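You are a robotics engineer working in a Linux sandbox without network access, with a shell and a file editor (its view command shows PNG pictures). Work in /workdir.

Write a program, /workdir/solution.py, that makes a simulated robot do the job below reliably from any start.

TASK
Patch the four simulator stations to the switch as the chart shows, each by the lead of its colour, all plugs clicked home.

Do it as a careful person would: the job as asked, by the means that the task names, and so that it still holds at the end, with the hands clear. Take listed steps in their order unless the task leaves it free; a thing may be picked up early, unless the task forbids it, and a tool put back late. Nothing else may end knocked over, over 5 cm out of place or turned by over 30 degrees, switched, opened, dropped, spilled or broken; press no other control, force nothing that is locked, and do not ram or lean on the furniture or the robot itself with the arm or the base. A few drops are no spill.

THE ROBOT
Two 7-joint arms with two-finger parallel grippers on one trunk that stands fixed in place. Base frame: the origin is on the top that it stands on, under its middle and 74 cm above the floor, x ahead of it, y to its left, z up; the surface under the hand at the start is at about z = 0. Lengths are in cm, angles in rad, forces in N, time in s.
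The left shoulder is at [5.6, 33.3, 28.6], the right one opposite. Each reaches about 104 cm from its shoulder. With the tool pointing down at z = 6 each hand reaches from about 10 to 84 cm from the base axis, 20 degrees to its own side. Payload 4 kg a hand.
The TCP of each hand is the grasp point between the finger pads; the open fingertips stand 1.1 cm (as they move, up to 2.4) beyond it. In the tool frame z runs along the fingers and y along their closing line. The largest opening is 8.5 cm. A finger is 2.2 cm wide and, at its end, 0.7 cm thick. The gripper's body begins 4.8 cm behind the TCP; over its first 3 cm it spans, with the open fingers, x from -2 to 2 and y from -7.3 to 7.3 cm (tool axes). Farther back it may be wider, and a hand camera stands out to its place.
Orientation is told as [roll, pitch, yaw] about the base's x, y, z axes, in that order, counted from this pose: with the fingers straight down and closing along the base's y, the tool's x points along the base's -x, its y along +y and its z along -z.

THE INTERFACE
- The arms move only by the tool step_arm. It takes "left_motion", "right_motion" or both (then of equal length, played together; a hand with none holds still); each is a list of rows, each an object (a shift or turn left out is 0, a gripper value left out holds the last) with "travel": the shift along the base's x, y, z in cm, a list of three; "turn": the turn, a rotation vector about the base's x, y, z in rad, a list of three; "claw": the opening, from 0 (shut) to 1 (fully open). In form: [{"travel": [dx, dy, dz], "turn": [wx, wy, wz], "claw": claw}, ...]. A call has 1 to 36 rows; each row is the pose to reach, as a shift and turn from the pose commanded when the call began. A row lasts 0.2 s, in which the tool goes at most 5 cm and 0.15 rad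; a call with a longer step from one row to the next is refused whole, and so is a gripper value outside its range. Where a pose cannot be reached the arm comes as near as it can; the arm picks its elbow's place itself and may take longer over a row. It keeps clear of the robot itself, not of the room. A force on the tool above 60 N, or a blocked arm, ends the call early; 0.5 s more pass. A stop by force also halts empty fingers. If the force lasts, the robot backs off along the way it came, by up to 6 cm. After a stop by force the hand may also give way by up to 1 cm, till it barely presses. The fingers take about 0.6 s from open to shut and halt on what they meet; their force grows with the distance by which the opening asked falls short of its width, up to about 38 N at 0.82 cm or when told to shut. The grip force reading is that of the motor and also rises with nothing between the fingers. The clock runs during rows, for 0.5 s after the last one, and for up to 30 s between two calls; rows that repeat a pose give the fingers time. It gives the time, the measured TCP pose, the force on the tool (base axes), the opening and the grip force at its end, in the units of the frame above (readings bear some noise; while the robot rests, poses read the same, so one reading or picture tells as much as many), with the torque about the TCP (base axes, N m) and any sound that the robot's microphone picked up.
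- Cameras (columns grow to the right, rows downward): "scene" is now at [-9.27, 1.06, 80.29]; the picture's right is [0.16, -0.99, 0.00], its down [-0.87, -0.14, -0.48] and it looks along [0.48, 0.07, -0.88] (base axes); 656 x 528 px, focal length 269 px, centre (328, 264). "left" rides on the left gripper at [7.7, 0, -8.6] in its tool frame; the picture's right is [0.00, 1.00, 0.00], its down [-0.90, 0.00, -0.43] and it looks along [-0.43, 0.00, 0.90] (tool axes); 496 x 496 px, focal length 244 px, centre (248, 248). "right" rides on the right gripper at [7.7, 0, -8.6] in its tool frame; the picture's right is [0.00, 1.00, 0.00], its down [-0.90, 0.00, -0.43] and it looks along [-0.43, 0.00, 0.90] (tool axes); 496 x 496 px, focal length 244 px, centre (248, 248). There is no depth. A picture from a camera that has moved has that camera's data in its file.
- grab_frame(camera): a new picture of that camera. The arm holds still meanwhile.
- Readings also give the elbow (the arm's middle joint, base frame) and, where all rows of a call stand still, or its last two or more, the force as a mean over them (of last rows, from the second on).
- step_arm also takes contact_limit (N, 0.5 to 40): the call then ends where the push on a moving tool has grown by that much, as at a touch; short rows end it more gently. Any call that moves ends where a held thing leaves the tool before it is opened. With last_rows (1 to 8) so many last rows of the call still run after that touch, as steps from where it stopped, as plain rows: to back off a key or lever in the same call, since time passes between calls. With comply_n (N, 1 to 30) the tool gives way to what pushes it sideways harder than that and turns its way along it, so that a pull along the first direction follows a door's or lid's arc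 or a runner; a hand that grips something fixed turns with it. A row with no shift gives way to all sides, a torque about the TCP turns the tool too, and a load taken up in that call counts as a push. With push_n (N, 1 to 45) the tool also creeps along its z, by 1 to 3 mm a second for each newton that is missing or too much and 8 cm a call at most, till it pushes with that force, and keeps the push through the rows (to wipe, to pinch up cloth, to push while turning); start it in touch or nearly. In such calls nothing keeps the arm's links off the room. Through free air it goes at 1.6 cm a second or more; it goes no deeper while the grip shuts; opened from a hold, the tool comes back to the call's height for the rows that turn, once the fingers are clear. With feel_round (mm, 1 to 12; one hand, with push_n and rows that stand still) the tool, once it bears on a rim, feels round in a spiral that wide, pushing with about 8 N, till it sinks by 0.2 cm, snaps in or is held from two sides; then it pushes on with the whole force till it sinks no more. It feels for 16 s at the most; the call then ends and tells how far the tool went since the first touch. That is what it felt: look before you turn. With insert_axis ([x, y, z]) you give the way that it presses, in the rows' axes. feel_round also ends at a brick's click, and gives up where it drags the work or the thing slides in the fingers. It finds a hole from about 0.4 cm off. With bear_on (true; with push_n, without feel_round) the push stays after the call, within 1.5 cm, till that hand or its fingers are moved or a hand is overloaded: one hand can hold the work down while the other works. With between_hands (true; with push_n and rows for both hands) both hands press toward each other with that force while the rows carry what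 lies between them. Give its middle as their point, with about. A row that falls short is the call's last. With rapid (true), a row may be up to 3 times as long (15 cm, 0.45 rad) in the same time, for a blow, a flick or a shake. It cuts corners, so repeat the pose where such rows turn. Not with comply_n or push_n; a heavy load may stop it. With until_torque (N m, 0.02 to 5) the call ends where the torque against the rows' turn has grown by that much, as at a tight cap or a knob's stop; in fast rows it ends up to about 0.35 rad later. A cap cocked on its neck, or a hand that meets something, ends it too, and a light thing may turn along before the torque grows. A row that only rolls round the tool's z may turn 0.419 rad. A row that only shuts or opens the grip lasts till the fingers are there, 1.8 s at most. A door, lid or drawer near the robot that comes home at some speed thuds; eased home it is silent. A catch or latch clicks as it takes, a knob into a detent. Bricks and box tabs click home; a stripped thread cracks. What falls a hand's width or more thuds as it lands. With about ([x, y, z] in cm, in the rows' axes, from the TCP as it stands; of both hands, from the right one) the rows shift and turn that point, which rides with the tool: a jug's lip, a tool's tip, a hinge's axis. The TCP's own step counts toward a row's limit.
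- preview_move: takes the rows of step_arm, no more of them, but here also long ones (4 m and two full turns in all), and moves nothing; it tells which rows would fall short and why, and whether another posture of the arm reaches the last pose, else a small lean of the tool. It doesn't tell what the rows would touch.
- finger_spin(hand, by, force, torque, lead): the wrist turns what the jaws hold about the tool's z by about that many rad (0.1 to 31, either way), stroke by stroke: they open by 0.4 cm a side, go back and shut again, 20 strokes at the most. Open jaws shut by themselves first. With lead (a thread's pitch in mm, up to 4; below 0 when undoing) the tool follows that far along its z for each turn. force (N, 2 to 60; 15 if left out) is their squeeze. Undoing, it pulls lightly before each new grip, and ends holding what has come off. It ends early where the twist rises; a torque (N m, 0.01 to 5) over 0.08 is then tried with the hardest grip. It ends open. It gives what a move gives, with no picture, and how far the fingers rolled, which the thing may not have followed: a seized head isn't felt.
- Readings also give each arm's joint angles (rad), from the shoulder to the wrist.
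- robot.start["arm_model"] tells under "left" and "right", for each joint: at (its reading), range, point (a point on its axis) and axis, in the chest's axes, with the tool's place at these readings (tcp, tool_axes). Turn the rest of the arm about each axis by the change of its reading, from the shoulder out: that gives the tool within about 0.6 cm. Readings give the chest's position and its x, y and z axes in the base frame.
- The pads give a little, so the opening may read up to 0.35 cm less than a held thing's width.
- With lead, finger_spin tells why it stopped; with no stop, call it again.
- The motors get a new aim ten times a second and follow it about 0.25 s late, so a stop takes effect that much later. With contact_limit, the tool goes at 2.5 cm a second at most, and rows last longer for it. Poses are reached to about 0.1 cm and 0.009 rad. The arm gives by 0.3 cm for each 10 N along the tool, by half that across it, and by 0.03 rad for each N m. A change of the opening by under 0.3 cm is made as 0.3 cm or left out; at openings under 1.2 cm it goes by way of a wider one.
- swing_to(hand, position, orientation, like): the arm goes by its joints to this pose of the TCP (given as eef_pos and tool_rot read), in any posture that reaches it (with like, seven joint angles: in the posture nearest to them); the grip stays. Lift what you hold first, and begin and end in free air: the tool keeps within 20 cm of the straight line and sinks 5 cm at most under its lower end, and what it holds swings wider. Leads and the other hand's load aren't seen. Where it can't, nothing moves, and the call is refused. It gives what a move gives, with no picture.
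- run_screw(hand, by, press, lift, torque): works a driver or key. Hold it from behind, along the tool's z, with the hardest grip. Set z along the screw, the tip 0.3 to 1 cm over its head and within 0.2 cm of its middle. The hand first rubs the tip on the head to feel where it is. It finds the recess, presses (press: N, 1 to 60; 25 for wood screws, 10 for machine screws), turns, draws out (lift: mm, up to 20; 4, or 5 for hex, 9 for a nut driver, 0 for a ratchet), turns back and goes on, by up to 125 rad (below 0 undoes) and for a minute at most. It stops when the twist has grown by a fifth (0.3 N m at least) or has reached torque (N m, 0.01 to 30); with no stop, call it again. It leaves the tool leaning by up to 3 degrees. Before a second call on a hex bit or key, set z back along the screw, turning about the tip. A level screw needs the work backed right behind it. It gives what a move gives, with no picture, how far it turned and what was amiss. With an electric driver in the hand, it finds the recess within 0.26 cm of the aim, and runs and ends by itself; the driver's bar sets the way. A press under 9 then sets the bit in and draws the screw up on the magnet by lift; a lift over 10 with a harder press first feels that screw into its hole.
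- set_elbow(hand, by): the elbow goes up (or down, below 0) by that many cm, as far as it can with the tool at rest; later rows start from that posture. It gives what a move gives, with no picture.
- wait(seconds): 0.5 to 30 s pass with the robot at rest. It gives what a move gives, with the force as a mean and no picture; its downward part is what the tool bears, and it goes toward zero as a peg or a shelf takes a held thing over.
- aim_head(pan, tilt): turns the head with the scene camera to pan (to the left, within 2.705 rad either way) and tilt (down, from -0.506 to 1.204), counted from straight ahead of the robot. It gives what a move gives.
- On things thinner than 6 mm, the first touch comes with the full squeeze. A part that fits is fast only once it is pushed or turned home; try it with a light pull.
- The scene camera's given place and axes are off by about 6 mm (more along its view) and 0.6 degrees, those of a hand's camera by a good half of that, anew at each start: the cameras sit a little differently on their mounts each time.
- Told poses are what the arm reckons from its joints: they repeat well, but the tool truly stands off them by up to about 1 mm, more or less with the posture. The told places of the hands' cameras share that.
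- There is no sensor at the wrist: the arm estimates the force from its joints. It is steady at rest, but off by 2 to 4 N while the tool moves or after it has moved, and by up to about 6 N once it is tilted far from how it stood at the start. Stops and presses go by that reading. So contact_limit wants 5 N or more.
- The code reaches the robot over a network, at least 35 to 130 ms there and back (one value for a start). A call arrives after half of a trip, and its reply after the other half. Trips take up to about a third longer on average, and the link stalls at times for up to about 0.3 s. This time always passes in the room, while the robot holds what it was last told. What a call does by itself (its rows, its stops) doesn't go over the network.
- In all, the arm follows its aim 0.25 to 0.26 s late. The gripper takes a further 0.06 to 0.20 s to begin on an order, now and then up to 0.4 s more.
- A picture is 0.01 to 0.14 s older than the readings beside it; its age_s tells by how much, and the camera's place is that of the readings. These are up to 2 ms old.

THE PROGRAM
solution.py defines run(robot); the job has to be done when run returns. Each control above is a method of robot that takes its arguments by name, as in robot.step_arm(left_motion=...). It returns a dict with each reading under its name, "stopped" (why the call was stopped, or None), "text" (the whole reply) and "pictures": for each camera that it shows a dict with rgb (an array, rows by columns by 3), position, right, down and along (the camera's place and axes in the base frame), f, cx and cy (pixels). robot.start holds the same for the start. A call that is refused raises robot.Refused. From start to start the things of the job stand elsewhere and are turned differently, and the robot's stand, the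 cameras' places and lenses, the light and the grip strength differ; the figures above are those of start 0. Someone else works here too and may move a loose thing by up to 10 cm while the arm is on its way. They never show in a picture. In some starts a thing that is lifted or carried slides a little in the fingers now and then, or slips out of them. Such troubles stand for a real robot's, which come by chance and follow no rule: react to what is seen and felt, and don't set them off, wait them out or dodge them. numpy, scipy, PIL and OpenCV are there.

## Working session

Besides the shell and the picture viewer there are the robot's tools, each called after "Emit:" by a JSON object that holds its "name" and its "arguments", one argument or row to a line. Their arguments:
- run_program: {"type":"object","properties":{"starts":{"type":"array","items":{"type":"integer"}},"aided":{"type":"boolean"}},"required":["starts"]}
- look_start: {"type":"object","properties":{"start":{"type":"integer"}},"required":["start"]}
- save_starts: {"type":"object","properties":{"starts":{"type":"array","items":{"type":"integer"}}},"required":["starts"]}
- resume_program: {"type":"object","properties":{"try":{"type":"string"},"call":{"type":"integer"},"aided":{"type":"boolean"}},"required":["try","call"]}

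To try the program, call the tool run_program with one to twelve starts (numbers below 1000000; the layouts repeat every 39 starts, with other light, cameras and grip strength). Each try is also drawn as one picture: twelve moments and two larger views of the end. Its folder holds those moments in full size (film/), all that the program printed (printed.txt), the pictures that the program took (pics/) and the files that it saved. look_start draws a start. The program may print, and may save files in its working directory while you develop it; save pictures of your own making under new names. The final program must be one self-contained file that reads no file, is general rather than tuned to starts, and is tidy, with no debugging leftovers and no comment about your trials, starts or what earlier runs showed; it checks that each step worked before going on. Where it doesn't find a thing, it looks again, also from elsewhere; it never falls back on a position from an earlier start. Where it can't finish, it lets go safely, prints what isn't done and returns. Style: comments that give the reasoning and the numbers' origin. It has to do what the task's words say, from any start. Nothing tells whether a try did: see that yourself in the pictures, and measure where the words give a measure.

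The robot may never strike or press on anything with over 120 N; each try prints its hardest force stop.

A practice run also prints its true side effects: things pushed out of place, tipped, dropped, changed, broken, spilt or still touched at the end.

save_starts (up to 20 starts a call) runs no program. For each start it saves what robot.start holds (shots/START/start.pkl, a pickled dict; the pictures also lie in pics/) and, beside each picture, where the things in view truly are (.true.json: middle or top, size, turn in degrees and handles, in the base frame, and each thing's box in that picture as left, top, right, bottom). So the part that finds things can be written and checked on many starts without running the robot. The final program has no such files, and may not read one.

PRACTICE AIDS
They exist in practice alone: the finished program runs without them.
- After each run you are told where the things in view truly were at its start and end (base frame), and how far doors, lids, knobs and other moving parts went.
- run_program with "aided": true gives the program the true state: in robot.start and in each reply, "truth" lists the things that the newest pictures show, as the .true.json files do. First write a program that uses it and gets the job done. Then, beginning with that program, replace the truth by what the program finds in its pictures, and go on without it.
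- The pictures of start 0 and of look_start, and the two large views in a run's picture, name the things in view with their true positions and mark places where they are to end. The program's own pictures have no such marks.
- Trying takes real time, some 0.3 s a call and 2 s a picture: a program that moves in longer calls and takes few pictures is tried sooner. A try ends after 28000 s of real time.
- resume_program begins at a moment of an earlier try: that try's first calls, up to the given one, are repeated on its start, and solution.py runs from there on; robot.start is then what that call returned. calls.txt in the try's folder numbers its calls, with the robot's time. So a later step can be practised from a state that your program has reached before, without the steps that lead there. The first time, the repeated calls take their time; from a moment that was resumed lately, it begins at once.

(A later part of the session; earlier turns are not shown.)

View /workdir/v/a.png

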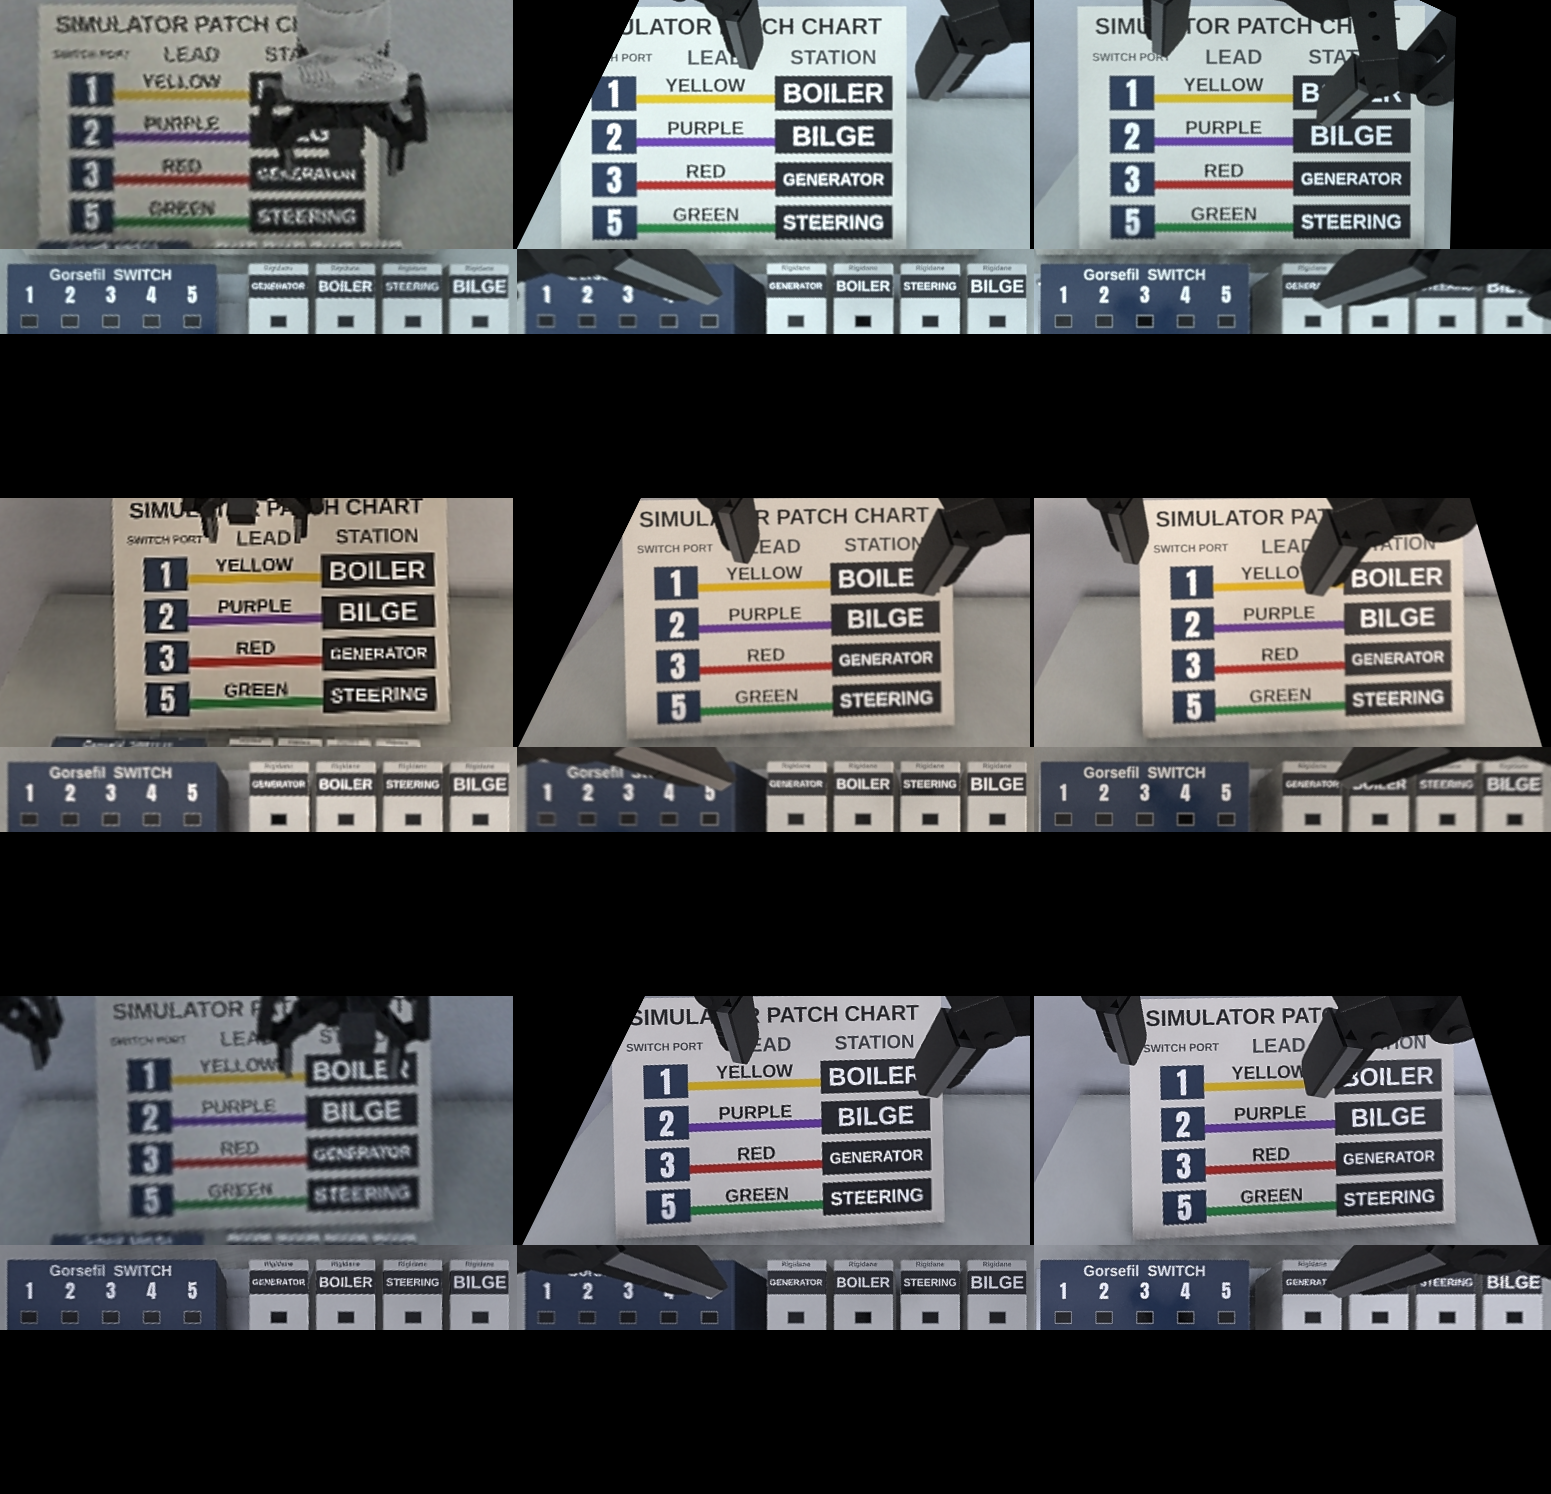

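```bash
cd /workdir && ls -la . src tools runs && wc -l src/* && cat src/a_head.py src/b_plan.py
```

```text
.:
total 140
drwxr-xr-x 10 agent agent  4096 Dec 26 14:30 .
drwxr-xr-x 22 root  root   4096 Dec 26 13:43 ..
drwxr-xr-x  2 agent agent  4096 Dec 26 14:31 __pycache__
-rw-r--r--  1 agent agent 43974 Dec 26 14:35 lib.py
drwxr-xr-x  2 agent agent  4096 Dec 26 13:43 pics
-rw-r--r--  1 agent agent  1740 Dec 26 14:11 rough.pkl
drwxr-xr-x 16 agent agent  4096 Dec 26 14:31 runs
drwxr-xr-x 41 agent agent  4096 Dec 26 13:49 shots
-rw-r--r--  1 agent agent 45236 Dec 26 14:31 solution.py
drwxr-xr-x  2 agent agent  4096 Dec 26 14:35 src
drwxr-xr-x  3 agent agent  4096 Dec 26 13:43 start0
drwxr-xr-x  2 agent agent  4096 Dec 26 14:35 tools
drwxr-xr-x  2 agent agent  4096 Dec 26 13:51 v

runs:
total 64
drwxr-xr-x 16 agent agent 4096 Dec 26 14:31 .
drwxr-xr-x 10 agent agent 4096 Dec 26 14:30 ..
drwxr-xr-x  4 agent agent 4096 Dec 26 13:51 003_start0
drwxr-xr-x  4 agent agent 4096 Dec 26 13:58 004_start0
drwxr-xr-x  4 agent agent 4096 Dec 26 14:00 005_start0
drwxr-xr-x  4 agent agent 4096 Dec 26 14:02 006_start0
drwxr-xr-x  4 agent agent 4096 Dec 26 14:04 007_start0
drwxr-xr-x  4 agent agent 4096 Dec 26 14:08 008_start0
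drwxr-xr-x  4 agent agent 4096 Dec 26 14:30 009_start1
drwxr-xr-x  4 agent agent 4096 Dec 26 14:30 009_start13
drwxr-xr-x  4 agent agent 4096 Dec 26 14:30 009_start18
drwxr-xr-x  4 agent agent 4096 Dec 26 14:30 009_start31
drwxr-xr-x  4 agent agent 4096 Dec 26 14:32 010_start1
drwxr-xr-x  4 agent agent 4096 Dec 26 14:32 010_start13
drwxr-xr-x  4 agent agent 4096 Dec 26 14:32 010_start18
drwxr-xr-x  4 agent agent 4096 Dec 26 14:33 010_start31

src:
total 64
drwxr-xr-x  2 agent agent  4096 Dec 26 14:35 .
drwxr-xr-x 10 agent agent  4096 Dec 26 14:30 ..
-rw-r--r--  1 agent agent  4817 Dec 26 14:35 a_head.py
-rw-r--r--  1 agent agent 11058 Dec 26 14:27 b_plan.py
-rw-r--r--  1 agent agent 10639 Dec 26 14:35 c_route.py
-rw-r--r--  1 agent agent  7830 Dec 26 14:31 d_arm.py
-rw-r--r--  1 agent agent  5173 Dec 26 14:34 e_rail.py
-rw-r--r--  1 agent agent  4457 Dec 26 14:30 h_bench.py

tools:
total 76
drwxr-xr-x  2 agent agent 4096 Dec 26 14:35 .
drwxr-xr-x 10 agent agent 4096 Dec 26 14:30 ..
-rw-r--r--  1 agent agent 1902 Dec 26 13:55 base.py
-rwxr-xr-x  1 agent agent  195 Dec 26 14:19 build.sh
-rw-r--r--  1 agent agent 2276 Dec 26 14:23 dbg.py
-rw-r--r--  1 agent agent 1148 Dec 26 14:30 dev_gather.py
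-rw-r--r--  1 agent agent 1120 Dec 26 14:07 fitik.py
-rw-r--r--  1 agent agent 1184 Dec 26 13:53 geo.py
-rw-r--r--  1 agent agent 1254 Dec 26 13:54 kin.py
-rw-r--r--  1 agent agent  366 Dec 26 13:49 mont.py
-rw-r--r--  1 agent agent  781 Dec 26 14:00 show.py
-rw-r--r--  1 agent agent 1088 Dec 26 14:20 t2.py
-rw-r--r--  1 agent agent  604 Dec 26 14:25 t3.py
-rw-r--r--  1 agent agent  219 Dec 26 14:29 t4.py
-rw-r--r--  1 agent agent  886 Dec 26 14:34 t5.py
-rw-r--r--  1 agent agent 1314 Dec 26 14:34 t6.py
-rw-r--r--  1 agent agent  422 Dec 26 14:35 t7.py
-rw-r--r--  1 agent agent 2226 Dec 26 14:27 test_plan.py
-rw-r--r--  1 agent agent  906 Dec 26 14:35 vw.py
  115 src/a_head.py
  206 src/b_plan.py
  210 src/c_route.py
  151 src/d_arm.py
  105 src/e_rail.py
   86 src/h_bench.py
  873 total
"""Patch the simulator stations to the switch as the chart shows.

The plugs lie flat and the ports face up.  A plug is therefore held with the
hand leaning back over its cord, so that a quarter turn stands it upright with
the hand leaning toward the robot, clear of the chart.  Where the plug lies so
that no arm can lean that way, it is first lifted from above, laid on a free
spot and gripped anew there.  Lengths are in cm, angles in rad, forces in N.
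"""
from collections import namedtuple
from functools import cached_property
from itertools import islice, product

import cv2
import numpy as np
from scipy import ndimage
from scipy.optimize import least_squares, linear_sum_assignment
from scipy.spatial.transform import Rotation

X, Y, Z = np.eye(3)
TOOL_DOWN = np.diag([-1.0, 1.0, -1.0])      # tool axes at roll = pitch = yaw = 0

# The plug, measured in close pictures.  Its frame sits in the middle of the
# coloured boot: x toward the nose, y across the fingers, z out of the top face.
BOOT_HALF = np.array([1.12, 0.70, 0.65])
NOSE_LENGTH = 1.25
RELIEF_LENGTH = 1.0                         # the cone between boot and cord
CORD_RADIUS = 0.18
TETHER = 37.0                               # a 44 cm cord, less the bends at its ends

# The boxes on the rail, triangulated with the hand cameras.  The rail's frame lies
# on the bench under the switch's last port: x toward the chart, y along the row.
BOX_TOP = 6.24
BOX_FRONT, BOX_BACK = 2.3, 4.9              # from the row of ports
SWITCH_PITCH, STATION_PITCH, SWITCH_TO_STATION = 3.4, 5.6, 7.2
SWITCH_PORTS, STATIONS = 5, 4
PORT_OFFSETS = np.r_[SWITCH_PITCH * np.arange(SWITCH_PORTS)[::-1],
                     -SWITCH_TO_STATION - STATION_PITCH * np.arange(STATIONS)]
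RAIL_LEFT, RAIL_RIGHT = PORT_OFFSETS[0] + 2.0, PORT_OFFSETS[-1] - 2.7
CHART_SLOPE = 0.586                         # the chart leans back by 30 degrees

# The finger, from the robot's description.
FINGER_REACH, FINGER_HALF_WIDTH, FULL_OPENING = 2.4, 1.1, 8.5
TIP_GAP = 0.3                               # the fingers pass over a cord without pressing it


class Setback(Exception):
    """A step did not work out; the caller lets go, looks again and retries."""


def unit(v):
    return v / np.linalg.norm(v, axis=-1, keepdims=True)


def turn(vector):
    return Rotation.from_rotvec(vector).as_matrix()


def turn_between(a, b):
    """Rotation vector (base axes) that takes the axes of a into those of b."""
    return Rotation.from_matrix(b[..., :3, :3] @ np.swapaxes(a[..., :3, :3], -1, -2)).as_rotvec()


def pose(position, axes):
    """4 x 4 pose(s) from position(s) and 3 x 3 axes."""
    position, axes = np.asarray(position, float), np.asarray(axes, float)
    out = np.zeros(np.broadcast_shapes(position.shape[:-1], axes.shape[:-2]) + (4, 4))
    out[..., :3, :3], out[..., :3, 3], out[..., 3, 3] = axes, position, 1.0
    return out


def shifted(poses, by):
    return pose(poses[..., :3, 3] + by, poses[..., :3, :3])


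def placed(frame, points):
    """Points given in a frame, in the base's axes."""
    return np.asarray(points, float) @ frame[:3, :3].T + frame[:3, 3]


def nudged(frame, change):
    """A pose shifted and turned in its own axes by six numbers."""
    return frame @ pose(change[:3], turn(change[3:]))


def blend(a, b, share):
    """The pose a given share of the way from a to b, straight and turning evenly."""
    position = a[..., :3, 3] + share * (b[..., :3, 3] - a[..., :3, 3])
    return pose(position, turn(share * turn_between(a, b)) @ a[..., :3, :3])


def steps_between(a, b, shift, angle):
    far = np.linalg.norm(b[..., :3, 3] - a[..., :3, 3], axis=-1).max()
    wide = np.linalg.norm(turn_between(a, b), axis=-1).max()
    return max(1, int(np.ceil(max(far / shift, wide / angle))))


def plug_pose(position, nose, top):
    nose, top = np.broadcast_arrays(np.asarray(nose, float), np.asarray(top, float))
    return pose(position, np.stack([nose, np.cross(top, nose), top], -1))


def grip_pose(lean):
    """The tool's pose in the plug's frame; lean is the angle between fingers and plug.

    The fingers' low corner stays TIP_GAP above the face the plug lies on.  Their
    front corner stays 0.35 behind the boot's front, which ends on the box, unless
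    that would take them off the boot: such a steep grip only serves for carrying.
    The camera is on the nose's side and looks down on the plug.
    """
    along = np.array([np.cos(lean), 0.0, -np.sin(lean)])
    camera_side = np.array([np.sin(lean), 0.0, np.cos(lean)])
    half_span = FINGER_HALF_WIDTH * np.sin(lean)
    tip = np.array([max(BOOT_HALF[0] - 0.35 - half_span, 0.0), 0.0,
                    TIP_GAP - BOOT_HALF[2] + FINGER_HALF_WIDTH * abs(np.cos(lean))])
    return pose(tip - FINGER_REACH * along, np.c_[camera_side, np.cross(along, camera_side), along])

# ---------------------------------------------------------------- arms and room

def _mirrored(balls):
    return [(x, side * y, z, r) for x, y, z, r in balls for side in (1, -1)]


# Balls (x, y, z, radius; tool frame) that cover the hand opened by up to 3 cm,
# measured in side views.  The first FINGER_BALLS may come close to things.
HAND_BALLS = np.array(
    _mirrored([(0.7, 1.9, 1.95, 0.45), (-0.7, 1.9, 1.95, 0.45), (0, 1.75, 0.4, 0.95)])
    + _mirrored([(0, 3.5, -2.7, 0.9), (0, 4.5, -4.7, 0.9), (0, 5.3, -6.8, 1.2), (0, 1.8, -4.5, 2.1),
                 (6.3, 2.6, -15.6, 2.2)])
    + [(0, 0, -8, 3.2), (0, 0, -12, 4.1), (0, 0, -17, 4.0), (0, 0, -22, 4.0), (0, 0, -26.5, 4.5),
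       (8.2, 0, -10, 2.0), (-3.8, 0, -10, 2.0)])
FINGER_BALLS = 6
LINK_RADII = np.array([5.2, 4.6, 4.6, 4.8, 6.5, 5.2, 5.2, 5.2])    # wrist to upper arm
BALL_RADII = np.r_[HAND_BALLS[:, 3], LINK_RADII]
HAND_AND_WRIST = len(HAND_BALLS) + 1
# Fingers may touch; the hand's pose is known well, the links' only to 0.6 cm.
BALL_MARGINS = np.r_[[-0.25] * FINGER_BALLS, [0.2] * (len(HAND_BALLS) - FINGER_BALLS), [1.0] * len(LINK_RADII)]
COARSE_BALLS = np.r_[4, 5, 10, 11, 14:len(BALL_RADII)]
JOINT_MARGIN = 0.1              # nearer to a joint's end the arm leaves its predicted way


class Linkage:
    """Kinematics of one arm, for many postures at once."""

    def __init__(self, model, chest):
        self.rest = np.array(model["at"])
        self.low, self.high = np.array(model["range"]).T
        self.points = np.array(model["point"]) + chest
        self.axes = unit(np.array(model["axis"]))
        self.tool = pose(np.array(model["tcp"]) + chest,
                         Rotation.from_matrix(np.array(model["tool_axes"]).T).as_matrix())
        self.skews = np.cross(np.eye(3), self.axes[:, None])
        self.seeds = np.random.default_rng(0).uniform([-2.2, 0.1, -2, 0.6, -3, -2, -3], [2.2, 1.5, 2, 2.4, 3, 2, 3], (70, 7))
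        self.column = np.array([[*self.points[0, :2], z, r] for z, r in
                                ((3, 5.0), (9, 5.0), (15, 5.0), (21, 5.2), (self.points[1, 2], 6.8))])

    def forward(self, q):
        """Tool poses, joint points and joint axes."""
        axes, shift = np.tile(np.eye(3), (len(q), 1, 1)), np.zeros((len(q), 3))
        points, directions = [], []
        for i, skew in enumerate(self.skews):
            point = axes @ self.points[i] + shift
            points.append(point)
            directions.append(axes @ self.axes[i])
            angle = (q[:, i] - self.rest[i])[:, None, None]
            axes = axes @ (np.eye(3) + np.sin(angle) * skew + (1 - np.cos(angle)) * (skew @ skew))
            shift = point - axes @ self.points[i]
        return pose(shift, axes) @ self.tool, np.stack(points, 1), np.stack(directions, 1)

    def step(self, q, goal, damping=1e-5):
        """The least joint motion toward the goal, which is how the arm follows rows."""
        tool, points, axes = self.forward(q)
        error = np.c_[(goal[..., :3, 3] - tool[:, :3, 3]) / 50, turn_between(tool, goal)]
        jac = np.concatenate([np.cross(axes, tool[:, None, :3, 3] - points) / 50, axes], 2)
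        gram = np.swapaxes(jac, 1, 2) @ jac + damping * np.eye(6)
        return (jac @ np.linalg.solve(gram, error[..., None]))[..., 0], np.linalg.norm(error, axis=1)

    def solve(self, goals, seeds):
        """Postures for the goals, searched from the seeds, and which of them were found."""
        q = seeds.copy()
        for _ in range(30):
            change, error = self.step(q, goals, 2e-3)
            q += change / np.maximum(1, np.abs(change).max(1, keepdims=True) / 0.5)
            q[:, ::2] = (q[:, ::2] + np.pi) % (2 * np.pi) - np.pi
            q[:, 1::2] = np.clip(q[:, 1::2], self.low[1::2], self.high[1::2])
        return q, (error < 2e-3) & (q[:, 1] > -0.3)     # the mirrored shoulder adds only long swings

    def joint_slack(self, q):
        return np.minimum(q - self.low, self.high - q).min(1) - JOINT_MARGIN

    def balls(self, q):
        """Middles of the balls that cover the moving part of the arm (see BALL_RADII)."""
        tool, points, _ = self.forward(q)
        hand = HAND_BALLS[:, :3] @ np.swapaxes(tool[:, :3, :3], 1, 2) + tool[:, None, :3, 3]
        shoulder, elbow, wrist = points[:, 1], points[:, 3], points[:, 5]
        links = [wrist + s * (elbow - wrist) for s in (0, 0.25, 0.5, 0.75, 1)]
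        links += [elbow + s * (shoulder - elbow) for s in (0.2, 0.4, 0.6)]
        return np.concatenate([hand, np.stack(links, 1)], 1)


def _gap_to_balls(points, balls):
    squares = ((points ** 2).sum(-1)[..., None] - 2 * points @ balls[:, :3].T
               + (balls[:, :3] ** 2).sum(-1))
    return (np.sqrt(np.maximum(squares, 0)) - balls[:, 3]).min(-1)


def _gap_to_box(points, low, high):
    excess = np.maximum(np.array(low) - points, points - np.array(high))
    return np.linalg.norm(np.maximum(excess, 0), axis=-1) + np.minimum(excess.max(-1), 0)


class Room:
    """What an arm has to keep clear of: bench, boxes, chart, mast and the other arm."""

    # Foot, bracket and pole of the head's mast, from hand camera pictures.
    MAST = np.array([(0, 0, 2, 5.2), (2.8, 0, 8, 3.2)]
                    + [(-1.5 - 0.15 * h, 0, 10 + h, 3.2) for h in range(0, 70, 5)])

    def __init__(self, rail, chart_foot, filled_ports, linkage, other_linkage, other_joints):
        self.rail, self.chart_foot, self.linkage = rail, chart_foot, linkage
        other = np.c_[other_linkage.balls(other_joints[None])[0], BALL_RADII + 1.0][COARSE_BALLS]
        self.robot = np.vstack([self.MAST, other_linkage.column, other])
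        self.plugs = np.array([(0, PORT_OFFSETS[i], BOX_TOP + h, r) for i in filled_ports
                               for h, r in ((0.8, 0.7), (1.7, 0.7), (2.8, 0.45))])

    def gaps(self, points, aloft=False):
        """Distance to the nearest thing; aloft, loose and plugged cords count as well."""
        local = (points - self.rail[:3, 3]) @ self.rail[:3, :3]
        x, y, z = np.moveaxis(local, -1, 0)
        chart = np.maximum((self.chart_foot + CHART_SLOPE * z - x) / np.hypot(1, CHART_SLOPE), z - 28)
        # Other people's things, up to 13 cm tall, begin a hand's length beside the rail.
        clutter = np.maximum((z + y - RAIL_RIGHT + 13) * 0.7, z - 13)
        boxes = _gap_to_box(local, (-BOX_FRONT, RAIL_RIGHT, -9), (BOX_BACK, RAIL_LEFT, BOX_TOP))
        gaps = [z - 6 * aloft, chart - 2 * aloft, clutter, boxes - 3 * aloft, _gap_to_balls(points, self.robot)]
        if len(self.plugs):
            gaps.append(_gap_to_balls(local, self.plugs))
            if aloft:
                gaps.append(_gap_to_box(local, (-8, RAIL_RIGHT, 0), (20, RAIL_LEFT, 22)))
        return np.min(gaps, 0)

    def hand_fits(self, tools):
        points = HAND_BALLS[:, :3] @ np.swapaxes(tools[..., :3, :3], -1, -2) + tools[..., None, :3, 3]
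        return (self.gaps(points) > (BALL_RADII + BALL_MARGINS)[:len(HAND_BALLS)]).all(-1)

    def wrist_fits(self, points):
        return self.gaps(points) > LINK_RADII[0] + 1

    def slack(self, q, aloft=False):
        """Spare room of postures in cm, below 0 if too tight; 0.1 rad of a joint counts as 1 cm."""
        points = self.linkage.balls(q)
        gaps = self.gaps(points, aloft) - BALL_RADII - BALL_MARGINS
        own = _gap_to_balls(points[:, :HAND_AND_WRIST], self.linkage.column) - BALL_RADII[:HAND_AND_WRIST] - 1
        # The hand works close to things by design: where it fits, its room doesn't rank postures.
        hand = gaps[:, :len(HAND_BALLS)].min(1)
        return np.min([np.where(hand < 0, hand, np.inf), gaps[:, len(HAND_BALLS):].min(1), own.min(1),
                       10 * self.linkage.joint_slack(q)], 0)

    def trace(self, q, waypoints, least=np.inf):
        """Follow straight ways through the waypoints; gives the end postures and the least slack."""
        q = q.copy()
        least = least + np.zeros(len(q))
        last = self.linkage.forward(q)[0]
        for waypoint in waypoints:
            waypoint = np.broadcast_to(waypoint, last.shape)
            alive = np.flatnonzero(least > 0)
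            count = steps_between(last[alive], waypoint[alive], 3.5, 0.2) if len(alive) else 0
            for k in range(1, count + 1):
                goal = blend(last[alive], waypoint[alive], k / count)
                change, _ = self.linkage.step(q[alive], goal)
                touch_up, _ = self.linkage.step(q[alive] + change, goal)
                q[alive] += change + touch_up
                # A joint that has to race means a way too near to a singular posture.
                calm = 10 * (0.6 - np.abs(change).max(1) - 3 * np.abs(touch_up).max(1))
                least[alive] = np.min([least[alive], self.slack(q[alive]), calm], 0)
                alive = alive[least[alive] > 0]
                if not len(alive):
                    break
            last = waypoint
        return q, least

    def postures(self, goal, near):
        """The distinct postures that reach a pose with room to spare."""
        q, found = self.linkage.solve(goal, np.vstack([near, self.linkage.seeds]))
        kept = []
        for posture in q[found & (self.slack(q) > 0)]:
            if all(np.abs(posture - other).max() > 0.25 for other in kept):
                kept.append(posture)
        return np.array(kept).reshape(-1, 7)

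    def swing_is_clear(self, a, b):
        """For pairs of postures: is the straight way of the joints free?"""
        a, b = np.broadcast_arrays(np.atleast_2d(a), np.atleast_2d(b))
        count = int(np.abs(b - a).max() / 0.1) + 2
        way = (a[:, None] + np.linspace(0, 1, count)[:, None] * (b - a)[:, None]).reshape(-1, 7)
        clear = self.linkage.balls(way)[:, :HAND_AND_WRIST, 0].min(1) > -15    # only the front has been seen
        for aloft in (False, True):
            slack = self.slack(way, aloft).reshape(len(a), count)
            clear &= (slack >= np.minimum(slack[:, [0, -1]].min(1, keepdims=True), 0) - 0.05).ravel()
        return clear.reshape(len(a), count).all(1)

    def swings(self, a, b):
        """Postures to swing through from a to b, or None; detours are tried shortest first."""
        if self.swing_is_clear(a, b)[0]:
            return [b]
        rng = np.random.default_rng(0)
        vias = a + rng.uniform(0, 1, (900, 7)) * (b - a) + rng.normal(size=(900, 7)) * rng.uniform(0.1, 1, (900, 1))
        vias = vias[self.slack(vias, aloft=True) > 0]
        vias = vias[np.argsort(swing_length(a, vias) + swing_length(vias, b))]
        for batch in np.array_split(vias, len(vias) // 25 + 1):
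            if len(batch):
                batch = batch[self.swing_is_clear(a, batch)]
            if len(batch):
                batch = batch[self.swing_is_clear(batch, b)]
            if len(batch):
                return [batch[0], b]
        return None


def swing_length(a, b):
    """The slowest joint sets a swing's time; the shoulder's joints count more, as they sweep more room."""
    change = np.abs(b - a)
    return change.max(-1) + 0.3 * change[..., :4].sum(-1)
```

```bash
cd /workdir && cat src/c_route.py src/d_arm.py
```

```text
# ---------------------------------------------------------------- routes of a plug

SEATED_HEIGHT = BOX_TOP + BOOT_HALF[0]                  # of the boot's middle
CARRY_HEIGHT = SEATED_HEIGHT + NOSE_LENGTH + 0.35       # the nose just clears the boxes
PLUGGING_LEANS = np.radians([30, 24, 38, 46])           # flatter, the hand's back meets the bench
CARRYING_LEANS = np.radians([80, 62, 100, 48, 118])

# A route: the posture over the plug, the plug's frame and the lean of the first grip;
# then, each if needed, a Layover on the bench and the Docking in a port.
Route = namedtuple("Route", "cost posture frame lean layover docking")
Layover = namedtuple("Layover", "spot swivel lean")
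Docking = namedtuple("Docking", "seat swivel run_in")


def _heading_and_tilt(tools):
    axes = tools[..., :3, :3] @ TOOL_DOWN
    quaternion = Rotation.from_matrix(axes).as_quat()
    heading = 2 * np.arctan2(quaternion[..., 2:3], quaternion[..., 3:])
    return heading, Rotation.from_matrix(turn(-heading * Z) @ axes).as_rotvec()


def swivel_between(a, b, near=0.0):
    """The hand's turn about the vertical from a to b; of the possible ones, that nearest to the one given."""
    change = (_heading_and_tilt(b)[0] - _heading_and_tilt(a)[0])[..., 0]
    return near + (change - near + np.pi) % (2 * np.pi) - np.pi


def carry(a, b, swivel):
    """Tool poses from a to b on a straight line, with heading and tilt changing evenly."""
    (heading, tilt), (_, end_tilt) = _heading_and_tilt(a), _heading_and_tilt(b)
    swivel = swivel_between(a, b, swivel)[..., None]
    return [pose(a[..., :3, 3] + share * (b[..., :3, 3] - a[..., :3, 3]),
                 turn((heading + share * swivel) * Z) @ turn(tilt + share * (end_tilt - tilt)) @ TOOL_DOWN)
            for share in (0.2, 0.4, 0.6, 0.8, 1.0)]


def grip_frames(plug):
    """The plug's frame for each way that the hand could come at it, the best first."""
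    frames = []
    for quarter in range(4):
        axes = plug[:3, :3] @ turn(quarter * np.pi / 2 * X)
        roll = np.arctan2(axes[2, 1], axes[2, 2])
        if abs(axes[2, 0]) > 0.9:                       # standing: any face will do
            frames.append((0.0, pose(plug[:3, 3], axes)))
            continue
        # Closing fingers turn the plug flat between them, so the hand need not match its roll:
        # it follows a little, or rolls to keep its knuckles off a box.
        for hand_roll in (np.clip(roll, -0.15, 0.15), -0.2, 0.2, -0.38, 0.38):
            if abs(hand_roll - roll) < 0.8:
                frames.append((abs(hand_roll) + 0.3 * abs(hand_roll - roll),
                               pose(plug[:3, 3], axes @ turn((hand_roll - roll) * X))))
    return [frame for _, frame in sorted(frames, key=lambda item: item[0])]


def grasp_pose(frame, lean):
    """Tool pose for a plug's frame, raised if a corner of the open fingers would meet the bench."""
    tool = frame @ grip_pose(lean)
    corners = np.array([(x, y, FINGER_REACH) for x in (-FINGER_HALF_WIDTH, FINGER_HALF_WIDTH) for y in (-1.8, 1.8)])
    lowest = (corners @ tool[2, :3]).min() + tool[2, 3]
    return shifted(tool, max(0.0, 0.1 - lowest) * Z)


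def raised(tools, plugs):
    """The same poses with the plug at carrying height."""
    return shifted(tools, np.maximum(CARRY_HEIGHT - plugs[..., 2:3, 3], 4.0) * Z)


def rolling_way(spots, lean, new_lean):
    """The fingers roll on their low corner from one lean to the other."""
    return [spots @ grip_pose(a) for a in np.linspace(lean, new_lean, 5)[1:]]


def seat_poses(rail, port, across_wide_side):
    """Poses of the gripped plug's frame in a port; the port's wide side lies along the row."""
    tops = [-X, X] if across_wide_side else [-Y, Y]
    return [rail @ plug_pose([0, PORT_OFFSETS[port], SEATED_HEIGHT], -Z, top) for top in tops]


def docking_way(seated_tool, run_in):
    """In front of the port, over it, in it, and drawn back.

    The plug comes in level from the front, under the arches of other leads;
    its nose sweeps away a cord that lies on the port.
    """
    over = shifted(seated_tool, (CARRY_HEIGHT - SEATED_HEIGHT) * Z)
    return shifted(over, -run_in * X), over, seated_tool, shifted(seated_tool, -4.5 * seated_tool[:3, 2])


class Chains:
    """Many trial motions at once: each has a posture, the pose it stands at, its slack, cost and choices."""

    def __init__(self, **columns):
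        self.__dict__.update(columns)

    def __len__(self):
        return len(self.q)

    def where(self, index, **more):
        return Chains(**{**{name: column[index] for name, column in vars(self).items()}, **more})

    def both_ways_round(self, goals, name):
        """Each chain with the short turn toward its goal, and with the long one where that may be of use."""
        goals = np.broadcast_to(goals, self.tool.shape)
        short = swivel_between(self.tool, goals)
        wide = np.flatnonzero(np.abs(short) > 1.4)
        index = np.r_[np.arange(len(self)), wide]
        swivel = np.r_[short, short[wide] - np.copysign(2 * np.pi, short[wide])]
        return self.where(index, goal=goals[index], cost=self.cost[index] + 0.8 * np.abs(swivel), **{name: swivel})

    def follow(self, room, waypoints):
        """The chains that get through the waypoints."""
        q, slack = room.trace(self.q, waypoints, self.slack)
        alive = slack > 0
        return self.where(alive, q=q[alive], slack=slack[alive],
                          tool=np.broadcast_to(waypoints[-1], self.tool.shape)[alive])

    def best(self):
        cost = self.cost - 1.5 * np.minimum(self.slack, 2.0)
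        return self.where(np.argmin(cost), cost=cost.min())


class RoutePlanner:
    """Finds a grip and postures in which one arm can take a plug all the way to a port."""

    def __init__(self, room, joints, spots, spot_costs):
        self.room, self.joints, self.spots, self.spot_costs = room, joints, spots, spot_costs

    def may_reach(self, tools):
        """A quick test: the wrist, 31 cm behind the TCP, between elbow folded and elbow stretched."""
        wrist = tools[..., :3, 3] - 31 * tools[..., :3, 2]
        far = np.linalg.norm(wrist - self.room.linkage.points[1], axis=-1)
        return (far > 25) & (far < 72.5) & self.room.hand_fits(tools) & self.room.wrist_fits(wrist)

    def lifts(self, plug, leans):
        """For each lean that fits: the plug's frame, the lean and the chains that have lifted the plug."""
        frames = grip_frames(plug)
        for rank, lean in enumerate(leans):
            fitting = [(frame, grasp) for frame in frames for grasp in [grasp_pose(frame, lean)]
                       if grasp[2, 2] < -0.35 and self.may_reach(grasp)]
            for frame, grasp in fitting[:2]:
                above = raised(grasp, frame)
                q = self.room.postures(above, self.joints)
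                chains = Chains(q=q, first=q, tool=np.tile(above, (len(q), 1, 1)), slack=np.full(len(q), np.inf),
                                cost=0.6 * swing_length(self.joints, q) + 0.5 * rank + 12 * abs(frame[2, 1]))
                chains = chains.follow(self.room, [grasp, above]) if len(q) else chains
                if len(chains):
                    yield frame, lean, chains
                    break

    def dock(self, chains, lean, seats):
        """The best of the chains that can go on to a seat, and its Docking; or None."""
        for rank, seat in enumerate(seats):
            for run_in in (4.0, 1.0):
                front, *rest = docking_way(seat @ grip_pose(lean), run_in)
                if self.may_reach(np.array([front, *rest])).all():
                    going = chains.both_ways_round(front, "swivel")
                    going = going.follow(self.room, carry(going.tool, front, going.swivel) + rest)
                    if len(going):
                        best = going.best()
                        best.cost += 2 * rank + (run_in < 2)
                        return best, Docking(seat, best.swivel, run_in)
        return None

    def near_spots(self, frame, leans):
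        """Spots that suit the leans, with their costs, in batches from near to far."""
        swivel = np.arccos(np.clip(self.spots[:, :2, 0] @ unit(frame[:2, 0] + 1e-6), -1, 1))
        costs = self.spot_costs + 0.15 * np.linalg.norm(self.spots[:, :3, 3] - frame[:3, 3], axis=1) + 1.5 * swivel
        fit = np.flatnonzero(np.all([self.may_reach(self.spots @ grip_pose(a)) for a in leans], 0))
        fit = fit[np.argsort(costs[fit])]
        for batch in (fit[:12], fit[12:60:2], fit[60::max(1, len(fit) // 30)]):
            if len(batch):
                yield self.spots[batch], costs[batch]

    def lay_down(self, chains, lean, spots, costs):
        """The chains that can lay the plug on one of the spots."""
        chain, spot = np.divmod(np.arange(len(chains) * len(spots)), len(spots))
        chains = chains.where(chain, spot=spots[spot], cost=chains.cost[chain] + costs[spot])
        chains = chains.both_ways_round(chains.spot @ grip_pose(lean), "spot_swivel")
        way = carry(chains.tool, raised(chains.goal, chains.spot), chains.spot_swivel)
        return chains.follow(self.room, way + [chains.goal])

    def second_grip(self, chains, frame, lean, seats):
        """The best of the chains that reach a seat after a new grip, its Layover and Docking; or None."""
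        for new_lean in PLUGGING_LEANS[:3]:
            if not any(self.may_reach(seat @ grip_pose(new_lean)) for seat in seats):
                continue
            for spots, costs in self.near_spots(frame, (lean, new_lean)):
                lying = self.lay_down(chains, lean, spots, costs)
                if len(lying):
                    way = rolling_way(lying.spot, lean, new_lean)
                    lying = lying.follow(self.room, way + [raised(way[-1], lying.spot)])
                found = len(lying) and self.dock(lying, new_lean, seats)
                if found:
                    return found[0], Layover(found[0].spot, found[0].spot_swivel, new_lean), found[1]
        return None

    def with_one_grip(self, plug, seats):
        for frame, lean, chains in self.lifts(plug, PLUGGING_LEANS):
            found = self.dock(chains, lean, seats)
            if found:
                return Route(found[0].cost, found[0].first, frame, lean, None, found[1])
        return None

    def with_two_grips(self, plug, seats):
        for frame, lean, chains in islice(self.lifts(plug, CARRYING_LEANS), 2):
            found = self.second_grip(chains, frame, lean, seats)
            if found:
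                return Route(found[0].cost, found[0].first, frame, lean, *found[1:])
        return None

# ---------------------------------------------------------------- driving an arm

CAMERA_IN_TOOL = np.array([7.7, 0.0, -8.6])
PARKED = np.array([-1.6, 0.45, -1.0, 1.5, 0.4, 1.4, 2.3])   # elbow out, hand high beside the rail


class View:
    """A picture and the pose of its camera; a hand's picture also knows the hand's pose and opening."""

    def __init__(self, picture, mount=np.eye(4), tool=None, opening=None):
        axes = np.c_[picture["right"], picture["down"], picture["along"]]
        self.rgb = np.ascontiguousarray(picture["rgb"], np.uint8)
        self.told = pose(picture["position"], Rotation.from_matrix(axes).as_matrix())
        self.camera = self.told @ mount
        self.focal = picture["f"]
        self.centre = np.array([picture["cx"], picture["cy"]]) - 0.5
        self.tool, self.opening = tool, opening

    def project(self, points, camera=None):
        camera = self.camera if camera is None else camera
        local = (points - camera[:3, 3]) @ camera[:3, :3]
        return self.centre + self.focal * local[..., :2] / np.maximum(local[..., 2:], 0.1)

    def rays(self, pixels):
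        local = (np.asarray(pixels) - self.centre) / self.focal
        return unit(local @ self.camera[:3, :2].T + self.camera[:3, 2])

    def at_height(self, pixels, z):
        rays = self.rays(pixels)
        return self.camera[:3, 3] + rays * (z - self.camera[2, 3]) / np.minimum(rays[..., 2:], -1e-3)

    def scale_at(self, point):
        """Pixels to the cm."""
        return self.focal / max((point - self.camera[:3, 3]) @ self.camera[:3, 2], 0.1)

    def sample(self, points, image=None):
        """The picture's values at a grid of points; 0 outside it."""
        pixels = np.clip(self.project(points), -9, 2000).astype(np.float32)
        return cv2.remap(self.rgb if image is None else image, pixels[..., 0], pixels[..., 1], cv2.INTER_LINEAR)

    @cached_property
    def unhidden(self):
        """1 where the camera's own hand can't be in the way."""
        mask = np.ones(self.rgb.shape[:2], np.uint8)
        if self.tool is not None:
            gap = self.opening / 2
            tip = FINGER_REACH - 1.3 * (self.opening / FULL_OPENING) ** 2
            # Finger, its joint, the links and the palm, as boxes (low and high corner) in the tool's frame.
            boxes = [((-1.2, gap, -2.5), (1.2, gap + 1.2, tip + 0.1)),
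                     ((-1.4, gap + 0.1, -4.0), (1.5, gap + 3.2, tip - 4.1)),
                     ((-2.0, 0.6, -8.0), (2.0, 7.3, tip - 6.0))]
            for low, high in boxes + [((-2.2, -2.0, -8.0), (2.2, 2.0, -5.5))]:
                for side in (1, -1):
                    corners = np.array(list(product(*zip(low, high)))) * [1, side, 1]
                    pixels = self.project(placed(self.tool, corners))
                    cv2.fillConvexPoly(mask, cv2.convexHull(np.clip(pixels, -3000, 3000).astype(np.int32)), 0)
        return mask


class Arm:
    """One arm: its latest readings and its moves."""

    def __init__(self, robot, side):
        self.robot, self.side = robot, side
        self.linkage = Linkage(robot.start["arm_model"][side], np.array(robot.start["chest position"]))
        self.mount = np.eye(4)      # the camera's true pose in the frame of its told one
        self.rail = None            # the rail as this arm has measured it
        self.parked = False
        self.read(robot.start)

    def read(self, reply):
        axes = Rotation.from_euler("xyz", reply[self.side + "_tool_rot"]).as_matrix() @ TOOL_DOWN
        self.tool = pose(reply[self.side + "_eef_pos"], axes)
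        self.joints = np.array(reply[self.side + "_joint angles"])
        self.opening = reply[self.side + "_gripper_width"]
        self.force = np.array(reply[self.side + "_force"])
        return reply

    def play(self, rows, **options):
        try:
            return self.read(self.robot.step_arm(**{self.side + "_motion": rows}, **options))
        except self.robot.Refused as refusal:
            raise Setback(f"a move was refused: {refusal}") from None

    def rows_through(self, waypoints, pace):
        """Poses for successive rows: up to 3.2 cm and 0.12 rad apart, gathering and losing speed gently."""
        way = [self.tool, *waypoints]
        lengths = [max(np.linalg.norm(b[:3, 3] - a[:3, 3]) / 3.2, np.linalg.norm(turn_between(a, b)) / 0.12, 1e-6)
                   for a, b in zip(way, way[1:])]
        marks = np.r_[0, np.cumsum(lengths)]
        count = int(np.ceil(marks[-1] / pace)) + (2 if marks[-1] > 0.3 * pace else 0)
        speeds = np.minimum(np.minimum(np.arange(count) + 1, count - np.arange(count)), 3)
        poses = []
        for done in np.cumsum(speeds) / speeds.sum() * marks[-1]:
            leg = min(np.searchsorted(marks, done) - 1, len(lengths) - 1)
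            poses.append(blend(way[leg], way[leg + 1], (done - marks[leg]) / lengths[leg]))
        return poses

    def move(self, waypoints, pace=1.0, opening=None, **options):
        """Straight ways through the waypoints.  Gives False if a contact_limit ended the move."""
        self.parked = False
        poses = self.rows_through(waypoints, pace)
        claw = {} if opening is None else {"claw": opening / FULL_OPENING}
        for part in np.array_split(poses, (len(poses) - 1) // 22 + 1):     # under half a turn a call
            rows = [{"travel": list(p[:3, 3] - self.tool[:3, 3]), "turn": list(turn_between(self.tool, p)), **claw}
                    for p in part]
            stopped = self.play(rows, **options)["stopped"]
            if stopped and "contact_limit" in options:
                return False
            if stopped:
                raise Setback(f"the {self.side} arm was stopped: {stopped}")
            if not self.is_at(part[-1], 0.8, 0.08):
                raise Setback(f"the {self.side} arm fell short of its way")
        return True

    def is_at(self, goal, distance, angle):
        return (np.linalg.norm(goal[:3, 3] - self.tool[:3, 3]) < distance
                and np.linalg.norm(turn_between(self.tool, goal)) < angle)

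    def set_opening(self, opening):
        self.play([{"claw": opening / FULL_OPENING}])

    def swing(self, postures, goal=None):
        """By the joints through the postures, in pieces short enough to stay on the way that was checked."""
        self.parked = False
        start = self.joints
        for i, posture in enumerate(postures):
            count = int(np.abs(posture - start)[:6].max() / 1.0) + 1
            for k in range(1, count + 1):
                like = start + (posture - start) * k / count
                last = goal is not None and i == len(postures) - 1 and k == count
                target = goal if last else self.linkage.forward(like[None])[0][0]
                angles = Rotation.from_matrix(target[:3, :3] @ TOOL_DOWN).as_euler("xyz")
                try:
                    reply = self.read(self.robot.swing_to(hand=self.side, position=list(target[:3, 3]),
                                                          orientation=list(angles), like=list(like)))
                except self.robot.Refused as refusal:
                    raise Setback(f"a swing was refused: {refusal}") from None
                if reply["stopped"]:
                    raise Setback(f"the {self.side} arm was stopped: {reply['stopped']}")
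            start = posture

    def picture(self):
        return View(self.robot.grab_frame(camera=self.side)["pictures"][self.side], self.mount, self.tool, self.opening)


def viewing_pose(target, distance, heading, tilt=(0.0, 0.0)):
    """A tool pose whose camera has the target 14 degrees off the fingers' line, where they never hide it."""
    axes = turn(np.r_[tilt, 0.0]) @ turn(heading * Z) @ TOOL_DOWN
    return pose(target - axes @ (CAMERA_IN_TOOL + distance * np.array([-0.24, 0.0, 0.97])), axes)
```

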